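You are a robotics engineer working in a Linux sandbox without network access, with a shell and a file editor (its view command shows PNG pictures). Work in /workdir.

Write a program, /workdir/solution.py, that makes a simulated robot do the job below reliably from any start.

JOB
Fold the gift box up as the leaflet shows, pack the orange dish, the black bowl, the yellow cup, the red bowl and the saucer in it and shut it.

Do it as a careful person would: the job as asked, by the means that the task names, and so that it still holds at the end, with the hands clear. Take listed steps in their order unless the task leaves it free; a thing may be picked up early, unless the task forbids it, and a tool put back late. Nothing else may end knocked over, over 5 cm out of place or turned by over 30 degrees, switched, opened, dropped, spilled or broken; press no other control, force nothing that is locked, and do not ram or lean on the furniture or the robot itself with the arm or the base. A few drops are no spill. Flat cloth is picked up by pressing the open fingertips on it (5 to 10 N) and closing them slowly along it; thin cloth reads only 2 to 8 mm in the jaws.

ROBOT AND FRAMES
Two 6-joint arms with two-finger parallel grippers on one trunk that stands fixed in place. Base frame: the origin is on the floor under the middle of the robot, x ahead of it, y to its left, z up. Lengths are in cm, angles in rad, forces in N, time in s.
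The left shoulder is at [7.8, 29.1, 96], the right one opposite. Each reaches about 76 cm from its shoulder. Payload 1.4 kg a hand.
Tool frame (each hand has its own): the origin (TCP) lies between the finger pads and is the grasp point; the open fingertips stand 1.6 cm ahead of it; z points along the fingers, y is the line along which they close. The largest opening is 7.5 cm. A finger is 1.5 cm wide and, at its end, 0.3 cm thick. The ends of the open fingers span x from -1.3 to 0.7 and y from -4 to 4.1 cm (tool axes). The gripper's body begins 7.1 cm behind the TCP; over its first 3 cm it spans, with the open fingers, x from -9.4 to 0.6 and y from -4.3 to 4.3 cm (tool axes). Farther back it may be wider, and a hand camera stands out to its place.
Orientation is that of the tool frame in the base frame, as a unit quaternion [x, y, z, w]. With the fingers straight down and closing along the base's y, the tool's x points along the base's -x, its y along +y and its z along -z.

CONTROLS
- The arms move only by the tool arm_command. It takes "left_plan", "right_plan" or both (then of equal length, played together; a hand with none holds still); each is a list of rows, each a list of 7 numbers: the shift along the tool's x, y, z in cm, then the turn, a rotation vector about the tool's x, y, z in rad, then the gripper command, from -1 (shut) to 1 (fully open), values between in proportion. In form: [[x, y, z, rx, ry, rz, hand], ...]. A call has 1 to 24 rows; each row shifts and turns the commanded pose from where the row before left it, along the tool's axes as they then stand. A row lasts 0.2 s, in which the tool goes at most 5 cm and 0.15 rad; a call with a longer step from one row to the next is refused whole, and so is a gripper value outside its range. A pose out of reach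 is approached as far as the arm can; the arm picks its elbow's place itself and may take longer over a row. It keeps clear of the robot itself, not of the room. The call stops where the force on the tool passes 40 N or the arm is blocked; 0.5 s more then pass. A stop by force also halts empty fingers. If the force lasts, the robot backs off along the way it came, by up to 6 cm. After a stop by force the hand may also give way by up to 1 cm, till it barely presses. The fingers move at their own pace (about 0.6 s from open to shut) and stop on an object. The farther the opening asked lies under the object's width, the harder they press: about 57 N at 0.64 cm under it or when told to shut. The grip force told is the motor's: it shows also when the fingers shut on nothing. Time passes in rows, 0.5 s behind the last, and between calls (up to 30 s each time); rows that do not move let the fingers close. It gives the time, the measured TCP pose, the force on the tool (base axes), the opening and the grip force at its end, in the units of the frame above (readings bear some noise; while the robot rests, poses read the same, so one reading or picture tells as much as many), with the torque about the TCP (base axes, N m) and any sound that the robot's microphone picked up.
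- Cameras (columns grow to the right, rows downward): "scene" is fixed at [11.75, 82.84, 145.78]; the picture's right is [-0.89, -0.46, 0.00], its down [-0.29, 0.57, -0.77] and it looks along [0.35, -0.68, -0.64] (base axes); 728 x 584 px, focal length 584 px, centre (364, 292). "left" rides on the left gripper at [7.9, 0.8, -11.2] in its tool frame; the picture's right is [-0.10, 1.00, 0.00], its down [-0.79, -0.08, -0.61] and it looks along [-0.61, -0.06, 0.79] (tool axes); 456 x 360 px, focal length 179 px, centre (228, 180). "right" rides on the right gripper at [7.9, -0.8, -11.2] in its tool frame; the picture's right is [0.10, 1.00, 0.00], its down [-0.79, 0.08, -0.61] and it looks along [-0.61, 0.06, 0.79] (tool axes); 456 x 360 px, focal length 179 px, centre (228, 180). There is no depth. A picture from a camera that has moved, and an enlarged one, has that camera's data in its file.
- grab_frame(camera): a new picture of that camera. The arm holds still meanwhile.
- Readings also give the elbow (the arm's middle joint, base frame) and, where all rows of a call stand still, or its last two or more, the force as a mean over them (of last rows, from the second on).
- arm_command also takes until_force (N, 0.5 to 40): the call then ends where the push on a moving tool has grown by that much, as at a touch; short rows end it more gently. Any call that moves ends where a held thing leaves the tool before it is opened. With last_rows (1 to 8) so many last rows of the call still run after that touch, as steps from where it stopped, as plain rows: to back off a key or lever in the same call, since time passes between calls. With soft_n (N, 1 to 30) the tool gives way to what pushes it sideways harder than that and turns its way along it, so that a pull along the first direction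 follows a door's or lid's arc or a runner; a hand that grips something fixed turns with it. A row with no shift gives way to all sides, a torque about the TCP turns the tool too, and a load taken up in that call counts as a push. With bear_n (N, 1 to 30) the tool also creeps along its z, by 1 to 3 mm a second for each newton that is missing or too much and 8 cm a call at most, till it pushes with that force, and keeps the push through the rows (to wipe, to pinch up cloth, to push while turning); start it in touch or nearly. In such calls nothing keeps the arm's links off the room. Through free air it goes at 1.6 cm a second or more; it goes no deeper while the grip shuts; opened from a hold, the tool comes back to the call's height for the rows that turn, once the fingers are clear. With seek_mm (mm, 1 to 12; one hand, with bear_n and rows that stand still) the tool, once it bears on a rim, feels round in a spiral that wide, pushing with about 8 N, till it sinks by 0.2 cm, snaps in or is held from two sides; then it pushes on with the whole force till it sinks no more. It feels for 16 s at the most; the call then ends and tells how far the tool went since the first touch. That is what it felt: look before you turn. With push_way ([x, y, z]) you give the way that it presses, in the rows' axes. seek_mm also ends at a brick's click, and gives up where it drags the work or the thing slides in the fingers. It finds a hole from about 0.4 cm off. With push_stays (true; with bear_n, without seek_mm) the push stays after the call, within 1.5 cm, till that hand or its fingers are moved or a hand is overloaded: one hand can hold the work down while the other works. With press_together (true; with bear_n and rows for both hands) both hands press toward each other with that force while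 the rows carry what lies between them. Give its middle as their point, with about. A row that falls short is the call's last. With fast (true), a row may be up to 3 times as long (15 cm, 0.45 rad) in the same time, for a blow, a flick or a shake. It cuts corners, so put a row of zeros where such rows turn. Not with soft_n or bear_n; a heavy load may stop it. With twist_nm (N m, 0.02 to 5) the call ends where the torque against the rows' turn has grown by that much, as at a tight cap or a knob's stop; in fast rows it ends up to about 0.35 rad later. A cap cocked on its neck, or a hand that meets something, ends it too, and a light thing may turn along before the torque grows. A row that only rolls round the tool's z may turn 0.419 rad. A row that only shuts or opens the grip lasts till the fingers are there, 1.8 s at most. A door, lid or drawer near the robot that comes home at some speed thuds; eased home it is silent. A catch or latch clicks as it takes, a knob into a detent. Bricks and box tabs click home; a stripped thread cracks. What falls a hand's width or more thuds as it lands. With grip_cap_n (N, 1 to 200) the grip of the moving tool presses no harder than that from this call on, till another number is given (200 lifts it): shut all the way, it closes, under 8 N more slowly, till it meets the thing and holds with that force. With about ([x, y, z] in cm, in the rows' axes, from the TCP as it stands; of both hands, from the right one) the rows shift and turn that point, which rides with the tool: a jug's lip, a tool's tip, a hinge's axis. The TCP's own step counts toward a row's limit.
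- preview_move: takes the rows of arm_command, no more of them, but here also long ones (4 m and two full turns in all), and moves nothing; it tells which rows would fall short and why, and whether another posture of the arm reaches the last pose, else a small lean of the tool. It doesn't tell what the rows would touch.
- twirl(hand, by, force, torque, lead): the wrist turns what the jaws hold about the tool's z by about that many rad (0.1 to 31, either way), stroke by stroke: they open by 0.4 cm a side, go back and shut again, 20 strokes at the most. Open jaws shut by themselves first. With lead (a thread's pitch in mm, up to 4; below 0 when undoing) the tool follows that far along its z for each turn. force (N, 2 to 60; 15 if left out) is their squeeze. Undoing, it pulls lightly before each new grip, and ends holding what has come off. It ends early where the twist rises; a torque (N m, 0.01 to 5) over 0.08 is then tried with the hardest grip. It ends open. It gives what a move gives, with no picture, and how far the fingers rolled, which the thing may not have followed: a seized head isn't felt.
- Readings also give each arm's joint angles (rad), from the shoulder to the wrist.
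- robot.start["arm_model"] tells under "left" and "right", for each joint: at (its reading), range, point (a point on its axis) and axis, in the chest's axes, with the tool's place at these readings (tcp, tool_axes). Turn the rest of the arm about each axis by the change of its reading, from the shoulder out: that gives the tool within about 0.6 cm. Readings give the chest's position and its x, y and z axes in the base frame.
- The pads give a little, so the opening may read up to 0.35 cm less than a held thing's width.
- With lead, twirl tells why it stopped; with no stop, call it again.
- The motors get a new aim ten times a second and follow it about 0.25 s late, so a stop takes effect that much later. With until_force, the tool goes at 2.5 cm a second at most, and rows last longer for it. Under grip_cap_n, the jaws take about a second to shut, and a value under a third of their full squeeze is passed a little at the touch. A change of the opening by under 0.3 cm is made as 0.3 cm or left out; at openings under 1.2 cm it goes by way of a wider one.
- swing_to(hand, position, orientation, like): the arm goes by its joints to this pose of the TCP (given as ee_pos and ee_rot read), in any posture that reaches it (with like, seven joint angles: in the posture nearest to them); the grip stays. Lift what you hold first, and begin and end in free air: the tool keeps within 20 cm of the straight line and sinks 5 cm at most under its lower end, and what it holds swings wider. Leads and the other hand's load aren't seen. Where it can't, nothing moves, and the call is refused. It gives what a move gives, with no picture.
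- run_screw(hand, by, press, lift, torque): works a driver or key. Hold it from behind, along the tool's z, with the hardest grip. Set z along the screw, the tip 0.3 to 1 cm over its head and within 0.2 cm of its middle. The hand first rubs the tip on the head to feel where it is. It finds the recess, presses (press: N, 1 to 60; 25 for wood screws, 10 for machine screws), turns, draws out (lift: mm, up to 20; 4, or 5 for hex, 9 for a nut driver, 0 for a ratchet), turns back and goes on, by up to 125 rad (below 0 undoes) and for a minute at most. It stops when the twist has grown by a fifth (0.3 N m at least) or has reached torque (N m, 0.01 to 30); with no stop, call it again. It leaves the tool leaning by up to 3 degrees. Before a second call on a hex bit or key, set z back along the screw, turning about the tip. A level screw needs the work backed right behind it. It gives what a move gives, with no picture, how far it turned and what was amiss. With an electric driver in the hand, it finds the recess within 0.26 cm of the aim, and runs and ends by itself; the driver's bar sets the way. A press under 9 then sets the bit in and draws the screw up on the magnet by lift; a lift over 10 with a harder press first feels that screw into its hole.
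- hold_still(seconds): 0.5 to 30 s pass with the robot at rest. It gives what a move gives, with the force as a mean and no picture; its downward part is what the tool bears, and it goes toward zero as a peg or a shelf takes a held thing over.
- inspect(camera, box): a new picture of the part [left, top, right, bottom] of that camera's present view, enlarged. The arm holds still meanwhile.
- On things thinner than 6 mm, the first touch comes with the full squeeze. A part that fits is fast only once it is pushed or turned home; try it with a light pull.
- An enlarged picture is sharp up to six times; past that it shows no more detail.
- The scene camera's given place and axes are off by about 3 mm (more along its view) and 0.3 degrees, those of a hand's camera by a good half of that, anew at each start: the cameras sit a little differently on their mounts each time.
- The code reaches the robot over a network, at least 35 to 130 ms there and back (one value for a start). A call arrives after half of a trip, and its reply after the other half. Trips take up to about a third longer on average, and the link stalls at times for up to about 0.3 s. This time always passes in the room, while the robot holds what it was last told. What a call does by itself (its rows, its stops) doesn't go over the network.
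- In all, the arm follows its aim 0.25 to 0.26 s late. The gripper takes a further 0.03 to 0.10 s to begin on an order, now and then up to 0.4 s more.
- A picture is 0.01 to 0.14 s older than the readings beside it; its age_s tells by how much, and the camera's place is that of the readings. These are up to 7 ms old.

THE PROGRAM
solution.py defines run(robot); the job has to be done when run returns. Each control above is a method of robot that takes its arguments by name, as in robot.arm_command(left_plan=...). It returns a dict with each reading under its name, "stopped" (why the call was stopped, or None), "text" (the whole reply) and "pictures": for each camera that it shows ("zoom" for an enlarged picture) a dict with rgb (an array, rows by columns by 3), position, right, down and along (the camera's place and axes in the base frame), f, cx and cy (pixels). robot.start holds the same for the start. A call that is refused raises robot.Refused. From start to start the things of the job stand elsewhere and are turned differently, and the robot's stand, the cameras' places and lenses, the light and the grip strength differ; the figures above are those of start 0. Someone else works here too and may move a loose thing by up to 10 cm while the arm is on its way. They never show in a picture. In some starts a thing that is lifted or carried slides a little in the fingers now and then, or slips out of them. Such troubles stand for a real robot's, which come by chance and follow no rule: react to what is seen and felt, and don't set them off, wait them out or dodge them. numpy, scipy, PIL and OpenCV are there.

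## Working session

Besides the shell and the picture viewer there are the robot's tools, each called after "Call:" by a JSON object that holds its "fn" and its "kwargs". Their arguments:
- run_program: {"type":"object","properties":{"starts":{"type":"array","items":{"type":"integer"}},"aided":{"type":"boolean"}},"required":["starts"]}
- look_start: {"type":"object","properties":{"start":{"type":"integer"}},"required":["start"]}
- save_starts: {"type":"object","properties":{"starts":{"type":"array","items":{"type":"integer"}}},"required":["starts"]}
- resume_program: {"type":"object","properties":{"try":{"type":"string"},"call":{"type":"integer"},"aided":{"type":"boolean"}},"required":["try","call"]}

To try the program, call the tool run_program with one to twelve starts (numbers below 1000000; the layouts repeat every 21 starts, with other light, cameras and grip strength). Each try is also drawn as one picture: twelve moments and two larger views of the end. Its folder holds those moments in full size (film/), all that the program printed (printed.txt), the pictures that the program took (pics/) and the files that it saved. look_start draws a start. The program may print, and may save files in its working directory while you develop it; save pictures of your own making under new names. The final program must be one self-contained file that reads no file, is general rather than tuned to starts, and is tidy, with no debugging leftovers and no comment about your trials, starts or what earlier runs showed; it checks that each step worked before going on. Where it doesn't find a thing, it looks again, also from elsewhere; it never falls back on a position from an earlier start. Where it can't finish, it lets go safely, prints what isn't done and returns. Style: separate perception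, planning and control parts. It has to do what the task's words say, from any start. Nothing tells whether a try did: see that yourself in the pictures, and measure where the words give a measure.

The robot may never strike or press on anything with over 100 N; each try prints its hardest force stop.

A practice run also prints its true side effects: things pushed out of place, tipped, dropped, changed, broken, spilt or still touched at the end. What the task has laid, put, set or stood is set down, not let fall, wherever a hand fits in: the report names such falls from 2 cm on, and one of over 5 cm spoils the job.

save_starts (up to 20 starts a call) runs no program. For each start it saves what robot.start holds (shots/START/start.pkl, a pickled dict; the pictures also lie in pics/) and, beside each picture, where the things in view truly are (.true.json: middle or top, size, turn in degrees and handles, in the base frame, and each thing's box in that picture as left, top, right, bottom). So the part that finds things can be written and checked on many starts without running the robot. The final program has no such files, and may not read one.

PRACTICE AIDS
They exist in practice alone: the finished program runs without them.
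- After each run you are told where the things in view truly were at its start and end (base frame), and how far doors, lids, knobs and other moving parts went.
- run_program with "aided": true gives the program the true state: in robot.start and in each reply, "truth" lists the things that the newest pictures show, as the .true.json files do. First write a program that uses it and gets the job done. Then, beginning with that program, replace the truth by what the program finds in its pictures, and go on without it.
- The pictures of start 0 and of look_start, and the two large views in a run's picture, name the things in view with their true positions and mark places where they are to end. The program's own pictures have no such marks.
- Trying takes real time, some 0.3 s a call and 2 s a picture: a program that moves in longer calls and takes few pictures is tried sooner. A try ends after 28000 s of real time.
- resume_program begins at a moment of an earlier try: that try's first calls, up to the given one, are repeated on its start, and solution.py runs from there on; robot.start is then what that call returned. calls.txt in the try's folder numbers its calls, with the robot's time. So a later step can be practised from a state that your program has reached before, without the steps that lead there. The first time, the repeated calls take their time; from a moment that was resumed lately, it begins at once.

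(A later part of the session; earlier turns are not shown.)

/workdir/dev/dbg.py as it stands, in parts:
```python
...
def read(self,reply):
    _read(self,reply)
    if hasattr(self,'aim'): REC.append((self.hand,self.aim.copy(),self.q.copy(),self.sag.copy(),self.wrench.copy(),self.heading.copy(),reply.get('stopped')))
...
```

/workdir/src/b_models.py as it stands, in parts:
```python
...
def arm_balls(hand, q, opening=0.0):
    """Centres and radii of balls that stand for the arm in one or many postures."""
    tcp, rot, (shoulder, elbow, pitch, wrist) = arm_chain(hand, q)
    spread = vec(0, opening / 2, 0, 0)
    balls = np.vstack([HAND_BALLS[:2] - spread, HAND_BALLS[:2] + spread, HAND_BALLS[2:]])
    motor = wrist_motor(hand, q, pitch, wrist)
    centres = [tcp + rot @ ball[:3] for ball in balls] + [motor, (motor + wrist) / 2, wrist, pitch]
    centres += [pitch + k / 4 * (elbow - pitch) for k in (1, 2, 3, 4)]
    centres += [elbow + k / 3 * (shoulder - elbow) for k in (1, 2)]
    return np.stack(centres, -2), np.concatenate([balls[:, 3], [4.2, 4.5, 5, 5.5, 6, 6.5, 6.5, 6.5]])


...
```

```bash
cd /workdir && sed -n 360,400p src/d_plan.py; cat src/e_control.py
```

```text
def with_front(box, *degrees):
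    return box.copy(**dict(zip(FRONT, vec(*degrees) * DEG)))


class Raise(Fold):
    """Pushes the front wall up, with a fingertip at the edge of the inner wall."""

    holding = Hold([(x, y) for x in (-3.5, 0, 3.5) for y in (0, 4)], 18.0)
    touched = Steady.touched
    OUT, ROLL = 2.4, -25 * DEG

    def __init__(self, peak=130 * DEG):
        super().__init__("inner wall", peak)

    def styles(self, box):
        return itertools.product(self.places, (1, -1), LEANS[2:-2])

    def support(self, box, style):
        return [box.point((x, -8, 0)) for x in (-4, 4)]

    def stages(self, box):
        """Rows of the front wall's, wall top's and inner wall's angles, and the push inward and downward."""
        return [(*self.rest(box), 2, 0), (4, 6, 26, 3, -3), (20, 9, 34, 3, -2.5), (90, 8, 36, 3, 1)]

    def rest(self, box):
        return [box.angles[name] / DEG for name in FRONT]

    def outcome(self, box):
        return with_front(box, 50, 5, 22)

    def stage(self, box, angle):
        """The stage at which the inner wall has an angle to the table."""
        rows = np.array(self.stages(box))
        return [np.interp(angle / DEG, np.maximum.accumulate(rows[:, :3].sum(1)), column) for column in rows.T]

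    def shape(self, box, angle):
        return with_front(box, *self.stage(box, angle)[:3])

    def angles(self, box):
        return np.linspace(sum(self.rest(box)) * DEG, self.peak, 4)

# ======================================================================================
# Control
# ======================================================================================

class Arm:
    """One arm: turns goals into rows, allowing for its calibration, friction and softness."""

    def __init__(self, hand, belief, reply):
        self.hand, self.belief = hand, belief
        self.q = None
        self.read(reply)
        self.aim = self.q.copy()            # joint angles last commanded
        self.aim_pose = self.read_pose
        self.sag = np.zeros(6)              # lag at rest that is neither friction nor load
        self.heading = np.zeros(6)          # the way each joint last went
        self.grip = self.opening
        self.goal = Goal(self.point(), self.pose()[1])

    def read(self, reply):
        q = np.array(reply[self.hand + "_joint angles"])[[0, 1, 3, 4, 5, 6]]
        if self.q is not None:
            self.belief.arm_moved(self.hand, q - self.q)
        self.q = q
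        self.read_pose = (np.array(reply[self.hand + "_ee_pos"]),
                          Rotation.from_quat(reply[self.hand + "_ee_rot"]).as_matrix())
        self.opening = reply[self.hand + "_opening"]
        self.squeeze = reply[self.hand + "_grasp_force"]
        self.wrench = np.array([*reply[self.hand + "_wrist_force"], *reply[self.hand + "_moment"]])

    @property
    def strain(self):
        """Each joint's lag behind its command: its torque over its stiffness."""
        return self.aim - self.q - self.sag

    def twist_per_state(self):
        return self.belief.arm_twist(self.hand, self.q, self.strain)

    def pose(self):
        """The true TCP and orientation, as far as they are known."""
        twist = self.twist_per_state() @ self.belief.mean
        return self.read_pose[0] + twist[:3], turn(twist[3:]) @ self.read_pose[1]

    def point(self, at=TIP):
        tcp, rot = self.pose()
        return tcp + rot @ at

    def load(self, at=TIP):
        """The force that the tool exerts at a point, from the joints' lag."""
        tcp, rot = self.read_pose
        per_newton = jacobian(self.hand, self.q, tcp + rot @ at)[:3].T / 100 / JOINT_STIFFNESS[:, None]
        lag = self.strain - JOINT_SLACK * self.heading
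        return np.linalg.lstsq(per_newton / JOINT_SLACK[:, None], lag / JOINT_SLACK, rcond=None)[0]

    def lag_for(self, q, goal):
        tcp, rot = forward(self.hand, q)
        return give(self.hand, q, tcp + rot @ goal.at, goal.force, goal.moment)

    def posture(self):
        """The joint angles of a faultless arm that had its tool where this one truly is."""
        q = inverse(self.hand, *self.pose())
        return q if joint_margin(q) > -0.2 else self.q

    def joints_for(self, goal, guess):
        """The readings at which the tool is truly at a goal, and the lag that exerts its load."""
        q = guess
        for _ in range(3):
            lag = self.lag_for(q, goal)
            twist = self.belief.arm_twist(self.hand, q, lag) @ self.belief.mean
            q = inverse(self.hand, goal.tcp - twist[:3], turn(-twist[3:]) @ goal.rot)
            if joint_margin(q) < -0.1:
                raise Failed(f"the {self.hand} hand can't reach {np.round(goal.point)}")
        return q, self.lag_for(q, goal)

    def waypoints(self, goals, step, turn_step):
        """Goals a row apart, from where the tool is."""
        last = self.goal.but(point=self.point(self.goal.at), rot=self.pose()[1])
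        points = []
        for goal in goals:
            distance = np.linalg.norm(goal.point - last.tcp - last.rot @ goal.at)
            count = math.ceil(max(1, distance / step, np.linalg.norm(rotvec_of(last.rot.T @ goal.rot)) / turn_step,
                                  np.linalg.norm(goal.force - last.force) / 6))
            points += [last.toward(goal, (i + 1) / count) for i in range(count)]
            last = goal
        return points

    def aims(self, goals, step, turn_step):
        """Joint commands with finger openings, one a row."""
        q, lag, aims = self.q, self.lag_for(self.q, self.goal), []
        for goal in self.waypoints(goals, step, turn_step):
            q_next, lag_next = self.joints_for(goal, q)
            self.heading = np.where(np.abs(q_next - q) > 0.0015, np.sign(q_next - q),
                                    np.where(np.abs(lag_next - lag) > 0.003, np.sign(lag_next - lag), self.heading))
            q, lag = q_next, lag_next
            if goal.opening is not None:
                self.grip = goal.opening
            aims.append((q + lag + self.sag + JOINT_SLACK * self.heading, self.grip))
        self.goal = goals[-1]
        return aims

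    def rows(self, aims, limit=1):
        rows = []
        for aim, grip in aims:
            self.aim = np.clip(aim, JOINT_LOW, JOINT_HIGH)
            (tcp, rot), (tcp_next, rot_next) = self.aim_pose, forward(self.hand, self.aim)
            spin = rotvec_of(rot.T @ rot_next)
            count = math.ceil(max(1, np.linalg.norm(tcp_next - tcp) / 4.9 / limit, np.linalg.norm(spin) / 0.148 / limit))
            for i in range(count):
                shift = (rot @ turn(spin * i / count)).T @ (tcp_next - tcp) / count
                rows.append([*shift.tolist(), *(spin / count).tolist(),
                             float(np.clip(2 * grip / FULL_OPENING - 1, -1, 1))])
            self.aim_pose = tcp_next, rot_next
        return rows

    def learn_sag(self):
        """After a move through free air, whatever lag friction doesn't explain is sag."""
        self.sag = np.clip(self.aim - self.q - JOINT_SLACK * self.heading, -0.06, 0.06)

    def infer_command(self):
        """The robot has not taken the rows as given; the motors' torque tells where its command is."""
        self.aim = self.q + self.sag - give(self.hand, self.q, self.read_pose[0], self.wrench[:3], 100 * self.wrench[3:])
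        self.aim_pose = forward(self.hand, self.aim)
        self.goal = Goal(self.point(), self.pose()[1], force=self.load())

    def forget_command(self):
        """The robot has set its commanded pose to the measured one."""
        self.aim, self.aim_pose = self.q.copy(), self.read_pose
        self.heading = np.zeros(6)
        self.goal = Goal(self.point(), self.pose()[1])


class Rig:
    """Both arms and the cameras."""

    def __init__(self, robot):
        self.robot = robot
        self.belief = Belief()
        self.arms = {hand: Arm(hand, self.belief, robot.start) for hand in HANDS}
        self.scene_picture = robot.start["pictures"]["scene"]
        self.heard = self.stopped = ""

    @property
    def box(self):
        return self.belief.box

    def call(self, name, **arguments):
        reply = getattr(self.robot, name)(**arguments)
        if "left_joint angles" in reply:
            for arm in self.arms.values():
                arm.read(reply)
        return reply

    def play(self, plans, **options):
        """Sends rows; returns False if the robot stopped them."""
        length = max(len(rows) for rows in plans.values())
        for rows in plans.values():
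            rows += [[0.0] * 6 + rows[-1][6:]] * (length - len(rows))
        for first in range(0, length, 24):
            reply = self.call("arm_command", **options,
                              **{hand + "_plan": rows[first:first + 24] for hand, rows in plans.items()})
            if "out of reach" in reply["text"] and not reply["stopped"]:
                self.stopped = "out of reach"
                for hand in plans:
                    self.arms[hand].infer_command()
                return False
            if reply["stopped"]:
                self.stopped = reply["stopped"]
                for hand in plans:
                    self.arms[hand].forget_command()
                return False
        return True

    def move(self, goals, speed=10.0, free=False, dwell=0, **options):
        """Takes hands through lists of goals at about that many cm a second."""
        plans = {}
        for hand, path in goals.items():
            arm = self.arms[hand]
            aims = arm.aims(path, speed * 0.2, min(0.13, speed * 0.025))
            plans[hand] = arm.rows(aims + aims[-1:] * dwell)
        done = self.play(plans, **options)
        if free and done:
            for hand in goals:
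                self.arms[hand].learn_sag()
        return done

    def settle(self, hand, goal, tolerance=0.25, speed=10.0):
        """Moves through free air and corrects until the tool is at the goal."""
        arm = self.arms[hand]
        for _ in range(3):
            self.move({hand: [goal]}, speed, free=True)
            if (np.linalg.norm(arm.point(goal.at) - goal.point) < tolerance
                    and np.linalg.norm(rotvec_of(arm.pose()[1].T @ goal.rot)) < tolerance / 10):
                break

    def view(self, camera, picture=None):
        """A picture with its camera corrected and the robot's own parts masked."""
        if picture is None:
            picture = self.call("grab_frame", camera=camera)["pictures"][camera]
        if camera == "scene":
            matrix = np.zeros((6, len(self.belief.mean)))
            matrix[:, Belief.SCENE] = np.eye(6)
            view = View(picture, np.array(picture["position"], float), matrix)
        else:
            view = View(picture, self.arms[camera].read_pose[0], self.arms[camera].twist_per_state())
        view.correct(self.belief.mean)
        for hand, arm in self.arms.items():
            tcp, rot = arm.pose()
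            hulls = [hull @ rot.T + tcp for hull in hand_hulls(arm.opening)]
            if hand == camera:
                hulls = hulls[:-2]
            else:
                hulls += link_hulls(hand, arm.q)
            for hull in hulls:
                view.hide(hull, 0.15 if hand == camera else 0.5)
        return view

    def scene_close_up(self, centre, radius):
        """An enlarged view from the scene camera."""
        whole = self.view("scene", self.scene_picture)
        pixel, depth = whole.project(centre)
        height, width = whole.hidden.shape
        half = min(radius * whole.f / depth / height * 2, 1.0) * vec(width, height) / 2
        pixel = np.clip(pixel, half, vec(width, height) - half)
        window = [int(v) for v in (*(pixel - half), *(pixel + half))]
        return self.view("scene", self.call("inspect", camera="scene", box=window)["pictures"]["zoom"])
```

```bash
cd /workdir && python3 - <<'E'
import re
p='src/b_models.py'
s=open(p).read()
s=s.replace("np.concatenate([balls[:, 3], [4.2, 4.5, 5, 5.5, 6, 6.5, 6.5, 6.5]])","np.concatenate([balls[:, 3], [3, 3.2, 4.2, 4.5, 5, 5.5, 6, 6.5, 6.5, 6.5]])")
open(p,'w').write(s)
E
export OMP_NUM_THREADS=1; timeout 550 python3 tmp/p1.py v 10
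```

```text
0 prise the far side right [0.0, 1, 0.0] 0.0 [0.] None 0.1s
1 bend the far side right [0.0, 1, 0.0] 0.0 [0.] None 31.6s
2 prise the inner wall right [1.5, 1, 0.17] 0.29 [0.29] None 0.1s
3 prise the near side right [0.0, 1, 0.0] 0.0 [0.07] None 0.1s
4 carry the far side right [0.0, 1, 0.0] 0.0 [0.] None 0.5s
5 bend the near side right [0.0, -1, 0.0] 0.0 [0.] None 0.2s
6 flatten the near side left [0.0, 1, 0.35, 0.49] 0.94 [0.95] None 0.4s
7 flatten the far side right [0.0, 1, 0.0, 0.49] 0.59 [0.64] None 0.4s
8 swing the near front ear right [0.67, 1, 1.57] 0.34 [0.34] ([0, 25], 0.0) 0.8s
9 swing the far front ear right [-0.67, 1, -1.22] 0.85 [0.85] ([0, 25], 0.0) 0.8s
10 swing the near back ear right [-0.67, -1, -1.75] 0.57 [0.57] ([0, 25], 0.19) 1.0s
11 swing the far back ear right [0.67, -1, 1.57] 1.35 [1.52] ([0, 25], 0.19) 1.0s
12 raise the inner wall right [-1.5, 1, 0.0] 0.03 [0.03] ([-3.5, 4.0], 0.44) 1.0s
13 break the inner wall right [1.5, 1, 0.17] 0.28 [0.28] None 0.1s
14 tuck the inner wall right [0, 1, 0.0] 0.0 [0.] ([0, 17], 0.0) 1.0s
15 seat the inner wall right [0, -1, 0.0] 0.0 [0.] None 0.0s
16 prise the near wing left [-0.4, 1, 0.0] 0.01 [0.01] None 0.1s
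17 bend the near wing left [-0.4, 1, 0.0] 0.01 [0.01] None 0.2s
18 flatten the near wing left [-0.4, 1, 0.35, 0.49] 0.95 [1.52] None 0.5s
19 prise the far wing left [0.4, -1, 0.0] 0.01 [0.01] None 0.1s
20 bend the far wing left [0.4, -1, 0.0] 0.01 [0.01] None 0.2s
21 flatten the far wing left [0.4, -1, 0.0, 0.49] 0.69 [0.91] None 0.5s
22 prise the flap left [-3.55, -1, -0.17] 0.62 [0.62] None 0.1s
23 bend the flap left [-3.55, -1, 0.0] 0.07 [0.07] None 0.2s
24 flatten the flap left [0.0, -1, -0.35, 0.63] 0.66 [0.85] None 0.5s
25 lift the back wall left [0, -1, -0.52] 0.58 [0.58] ([0.0, -8.3], 0.0) 0.5s
26 push the lid left [0, -1, 0.0, -0.79] 0.0 [0.] ([-4.0, -8.3], 0.0) 0.6s
27 pack the orange dish right [[-3.39, 4.5, 0.3], 0.0, 5.5] 0.68 [0.68] None 1.5s
28 pack the black bowl right [[3.21, -3.27, 0.3], 0.0, 2.36] 0.58 [0.58] None 1.3s
29 pack the yellow cup right [[-0.0, 0.49, 0.3], 0.35, 2.36] 0.35 [0.35] None 0.6s
30 pack the red bowl left [[3.33, 4.42, 0.3], 0.52, 0.79] 1.37 [1.37] None 0.9s
31 pack the saucer left [[-3.5, -3.69, 0.3], 0.0, 0.79] 1.4 [1.4] None 0.6s
32 shut the lid left [0, -1, 0.0, -0.79] 0.0 [0.] ([3.5, -8.3], 1.22) 1.1s
10 [ 40. -16.] Pr0.0 Be0.0 Pr0.3 Pr0.1 [38,-8,0] Be0.0 Fl0.9 Fl0.6 Sw0.3 Sw0.8 Sw0.6 Sw1.5 Ra0.0 Br0.3 Tu0.0 Se0.0 Pr0.0 Be0.0 Fl1.5 Pr0.0 Be0.0 Fl0.9 Pr0.6 Be0.1 Fl0.9 Li0.6 Pu0.0 o0.7 b0.6 y0.4 r1.4 s1.4 Sh0.0 49s
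```

```bash
cd /workdir && export OMP_NUM_THREADS=1; (timeout 570 python3 tmp/p1.py q 0 1 2 3 4 5 6 7 8 9 > tmp/l0 2>&1 &) ; timeout 570 python3 tmp/p1.py q 11 12 13 14 15 16 17 18 19 20 > tmp/l1 2>&1; sleep 3; cat tmp/l0 tmp/l1
```

```text
0 [51.  5.] Pr1.2 Be0.5 Pr0.6 [50,8,30] Pr0.7 Be0.5 Fl0.6 Fl0.9 Sw1.1 park bla[37. 58.] park ora[ 63. -48.] [44,-20,-10] Sw0.8 Sw0.6 Sw1.7 Ra0.0 Br0.3 Tu0.0 Se0.0 [56,-8,30] Pr0.3 Be0.0 Fl0.9 Pr0.2 Be0.1 Fl0.6 [47,0,0] Pr0.6 Be0.1 Fl0.7 Li0.4 Pu0.0 o1.4 b0.9 y1.5 r1.2 [47,4,10] [47,4,0] [47,4,10] [47,4,0] [47,4,10] [47,4,0] [47,4,10] [47,4,0] [47,4,10] [47,4,0] [47,4,10] [47,4,0] [47,4,10] [47,4,0] [47,4,10] [47,4,0] [47,4,10] [47,4,0] [47,4,10] [47,4,0] [47,4,10] [47,4,0] [47,4,10] [47,4,0] [47,4,10] [47,4,0] [47,4,10] [47,4,0] [47,4,10] [47,4,0] [47,4,10] [47,4,0] [47,4,10] [47,4,0] 74s
1 [47.  8.] Pr1.0 Be0.2 Pr0.6 park ora[ 45. -44.] [38,-8,0] Pr0.1 Be0.0 Fl0.6 Fl0.9 Sw0.3 Sw0.8 Sw0.6 Sw1.5 Ra0.0 Br0.3 Tu0.0 Se0.0 Pr0.0 Be0.0 Fl1.5 Pr0.0 Be0.0 Fl0.9 Pr0.6 Be0.1 Fl0.9 Li0.6 Pu0.0 o0.7 b0.6 y0.3 r0.7 s1.4 Sh0.0 52s
2 [40. -3.] Pr0.2 Be0.0 Pr0.0 Pr0.3 Be0.1 Fl0.5 Fl0.9 Sw0.4 Sw0.8 park yel[ 45. -46.] [38,-8,0] Sw0.6 Sw1.5 Ra0.0 Br0.3 Tu0.0 Se0.0 Pr0.0 Be0.0 Fl1.5 Pr0.0 Be0.0 Fl0.9 Pr0.6 Be0.1 Fl0.9 Li0.6 Pu0.0 o0.7 b1.3 y0.3 r0.7 s1.4 Sh0.0 52s
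3 [51. -5.] FAILED no hand can prise the near side 0s
4 [45. -3.] Pr0.4 Be0.1 Pr0.3 Pr0.7 Be0.5 Fl0.7 Fl0.9 Sw0.4 Sw0.8 park yel[ 45. -46.] [38,-8,0] Sw0.6 Sw1.5 [44,-4,0] Ra0.4 Br0.3 Tu0.0 Se0.0 Pr0.4 Be0.0 Fl1.8 Pr0.0 Be0.0 Fl1.2 Pr0.6 Be0.1 Fl0.7 Li0.5 Pu0.0 o0.7 b1.3 y0.3 r0.8 s1.6 Sh0.0 48s
5 [29. -4.] Pr0.0 Be0.0 park bla[ 41. -52.] Pr0.4 [35,-16,20] Pr0.2 Be0.0 Fl1.1 Fl0.7 [35,-12,0] Sw0.3 Sw0.8 Sw0.3 Sw1.4 Ra0.0 Br0.3 Tu0.0 [32,-8,-10] Se0.0 Pr0.3 Be0.0 Fl1.2 Pr0.0 Be0.0 Fl1.1 Pr0.6 Be0.1 Fl1.0 Li0.4 Pu0.0 o0.7 b0.6 y0.4 r0.7 s1.6 Sh0.0 47s
6 [ 50. -12.] FAILED no hand can prise the near side 1s
7 [ 48. -10.] Pr0.6 Be0.1 Pr0.0 Pr1.0 Be0.5 Fl0.8 Fl1.0 Sw0.3 Sw0.8 Sw1.5 park ora[ 39. -54.] [44,-20,-10] Sw1.7 Ra0.0 Br0.3 Tu0.0 Se0.0 [56,-12,30] Pr0.3 Be0.0 Fl0.8 Pr0.3 Be0.2 Fl0.6 Pr0.9 Be0.1 Fl0.8 park red[45. 48.] [47,0,0] Li0.4 Pu0.0 o1.1 b1.1 y1.9 r0.6 [47,4,10] [47,4,0] [47,4,10] [47,4,0] [47,4,10] [47,4,0] [47,4,10] [47,4,0] [47,4,10] [47,4,0] [47,4,10] [47,4,0] [47,4,10] [47,4,0] [47,4,10] [47,4,0] [47,4,10] [47,4,0] [47,4,10] [47,4,0] [47,4,10] [47,4,0] [47,4,10] [47,4,0] [47,4,10] [47,4,0] [47,4,10] [47,4,0] [47,4,10] [47,4,0] [47,4,10] [47,4,0] [47,4,10] [47,4,0] [47,4,10] 63s
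8 [48.  4.] Pr0.4 Be0.1 Pr0.5 Pr0.4 Be0.3 Fl0.6 Fl0.9 Sw0.6 park bla[ 43. -48.] park yel[ 53. -46.] [41,-12,10] Sw0.8 Sw0.6 Sw1.4 Ra0.0 Br0.3 Tu0.0 Se0.0 [56,-8,40] Pr0.0 Be0.0 Fl0.8 Pr0.0 Be0.0 Fl0.6 Pr0.8 Be0.1 Fl0.7 [44,-4,0] Li0.5 Pu0.0 park ora[ 47. -38.] o0.7 b0.6 y0.3 r0.8 s1.6 Sh0.0 52s
9 [44. -7.] Pr0.8 Be0.1 Pr0.0 Pr1.0 Be0.7 Fl1.0 Fl1.1 Sw0.3 Sw0.8 Sw0.6 [41,-12,10] Sw1.4 Ra0.0 Br0.3 Tu0.0 Se0.0 [50,-12,20] Pr0.3 Be0.0 Fl1.0 Pr0.1 Be0.0 Fl0.7 Pr0.6 Be0.1 [44,-4,0] Fl0.7 Li0.5 Pu0.0 o0.7 b0.6 y0.3 r0.8 s1.6 Sh0.0 45s
11 [52. -9.] Pr1.0 Be0.7 Pr0.3 [44,-8,0] Pr0.2 Be0.3 Fl0.7 Fl1.2 Sw0.3 Sw0.8 Sw0.6 park ora[ 39. -56.] [44,-20,-10] Sw1.7 Ra0.0 Br0.3 Tu0.0 Se0.0 [56,-8,30] Pr0.3 Be0.0 Fl0.9 Pr0.2 Be0.1 Fl0.6 [47,0,10] Pr0.6 Be0.1 Fl0.8 Li0.6 Pu0.0 o1.1 FAILED the black bowl can't be moved 48s
12 [29. -5.] Pr0.0 Be0.0 [38,-8,10] Pr0.3 Pr0.2 Be0.0 Fl0.9 Fl0.6 Sw0.3 Sw0.8 Sw0.6 Sw1.4 Ra0.0 Br0.3 Tu0.0 Se0.0 Pr0.8 Be0.0 Fl1.2 Pr0.0 Be0.0 Fl0.7 park sau[39. 56.] [38,4,0] Pr0.6 Be0.1 Fl0.7 Li0.2 Pu0.0 o0.7 b0.6 y0.3 r0.7 s1.4 Sh0.0 51s
13 [47. -9.] Pr1.0 Be0.2 Pr0.0 park bla[ 45. -46.] park red[45. 46.] [38,-8,0] Pr0.1 Be0.0 Fl0.6 Fl0.9 Sw0.3 Sw0.8 Sw0.6 Sw1.5 Ra0.0 Br0.3 Tu0.0 Se0.0 Pr0.0 Be0.0 Fl1.5 Pr0.0 Be0.0 Fl0.9 Pr0.6 Be0.1 Fl0.9 Li0.6 Pu0.0 o0.7 b0.6 FAILED the yellow cup can't be moved 50s
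14 [ 48. -16.] Pr0.6 Be0.1 Pr0.0 Pr0.3 Be0.3 Fl0.7 Fl1.1 Sw0.3 Sw0.8 Sw1.1 park sau[47. 42.] [38,-8,0] Sw1.5 Ra0.0 Br0.3 Tu0.0 Se0.0 Pr0.0 Be0.0 Fl1.5 Pr0.0 Be0.0 Fl0.9 Pr0.6 Be0.1 Fl0.9 Li0.6 Pu0.0 o0.7 b0.6 y0.3 r1.4 s1.4 Sh0.0 56s
15 [49. -5.] Pr1.0 Be0.5 Pr0.3 [47,-4,-10] Pr1.0 Be0.7 Fl0.9 Fl1.0 Sw0.3 Sw0.8 park ora[ 41. -52.] [50,-20,30] Sw0.6 Sw0.9 [47,-8,10] Ra0.0 Br0.3 Tu0.0 [56,-4,30] Se0.2 Pr0.5 Be0.0 Fl1.0 Pr0.1 Be0.0 Fl0.7 Pr0.6 Be0.1 Fl1.0 [47,0,0] Li0.4 Pu0.0 o1.1 FAILED the black bowl can't be moved 44s
16 [ 42. -15.] Pr0.1 Be0.0 Pr0.3 Pr0.2 Be0.0 Fl1.3 Fl0.8 Sw0.3 Sw0.8 Sw0.6 Sw1.4 [38,-4,0] Ra0.2 Br0.3 Tu0.0 Se0.0 Pr0.0 Be0.0 Fl1.7 Pr0.0 Be0.0 Fl1.1 Pr0.6 Be0.1 Fl0.8 Li0.4 Pu0.0 o0.7 b0.6 y0.3 FAILED the red bowl can't be moved 52s
17 [50. -9.] Pr0.7 Be0.3 Pr0.3 Pr1.1 Be0.7 Fl1.2 Fl1.1 Sw0.3 Sw0.8 park ora[ 41. -54.] [50,-20,30] Sw0.6 Sw0.9 park sau[41. 50.] [44,-4,0] Ra0.4 Br0.3 Tu0.0 Se0.0 Pr0.4 Be0.0 Fl1.8 Pr0.0 Be0.0 Fl1.2 Pr0.6 Be0.1 Fl0.7 Li0.5 Pu0.0 o0.7 b0.6 y0.3 r0.8 s1.6 Sh0.0 48s
18 [52.  3.] Pr0.7 Be0.3 Pr0.6 Pr1.0 Be0.7 Fl1.5 Fl1.1 Sw1.1 park ora[ 43. -48.] [41,-12,0] Sw0.8 Sw0.6 Sw2.0 Ra0.0 Br0.3 Tu0.0 Se0.0 [56,-4,40] Pr0.0 Be0.0 Fl0.8 Pr0.0 Be0.0 Fl0.6 Pr0.6 [41,0,0] Be0.1 Fl0.7 Li0.4 Pu0.0 o0.7 b0.6 FAILED the yellow cup can't be moved 50s
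19 [45. -2.] Pr0.5 Be0.2 Pr0.3 Pr0.7 Be0.5 Fl0.7 Fl0.9 Sw0.4 Sw0.8 [41,-12,10] Sw0.6 Sw1.4 [44,-4,0] Ra0.4 Br0.3 Tu0.0 Se0.0 Pr0.4 Be0.0 Fl1.8 Pr0.0 Be0.0 Fl1.2 Pr0.6 Be0.1 Fl0.7 Li0.5 Pu0.0 o0.7 b0.6 y0.4 r0.8 park sau[47. 38.] s1.6 Sh0.0 47s
20 [ 47. -17.] Pr1.0 Be0.0 Pr0.0 park bla[ 39. -56.] [44,-20,-10] Pr0.0 Be0.0 Fl0.8 Fl1.3 Sw0.3 Sw0.8 Sw0.6 Sw1.7 Ra0.0 Br0.3 Tu0.0 Se0.0 [50,-12,20] Pr0.2 Be0.0 Fl1.0 Pr0.1 Be0.0 Fl0.7 Pr0.6 Be0.1 Fl1.0 park sau[47. 44.] [44,-4,-10] Li0.4 Pu0.1 FAILED the orange dish can't be moved 45s
```

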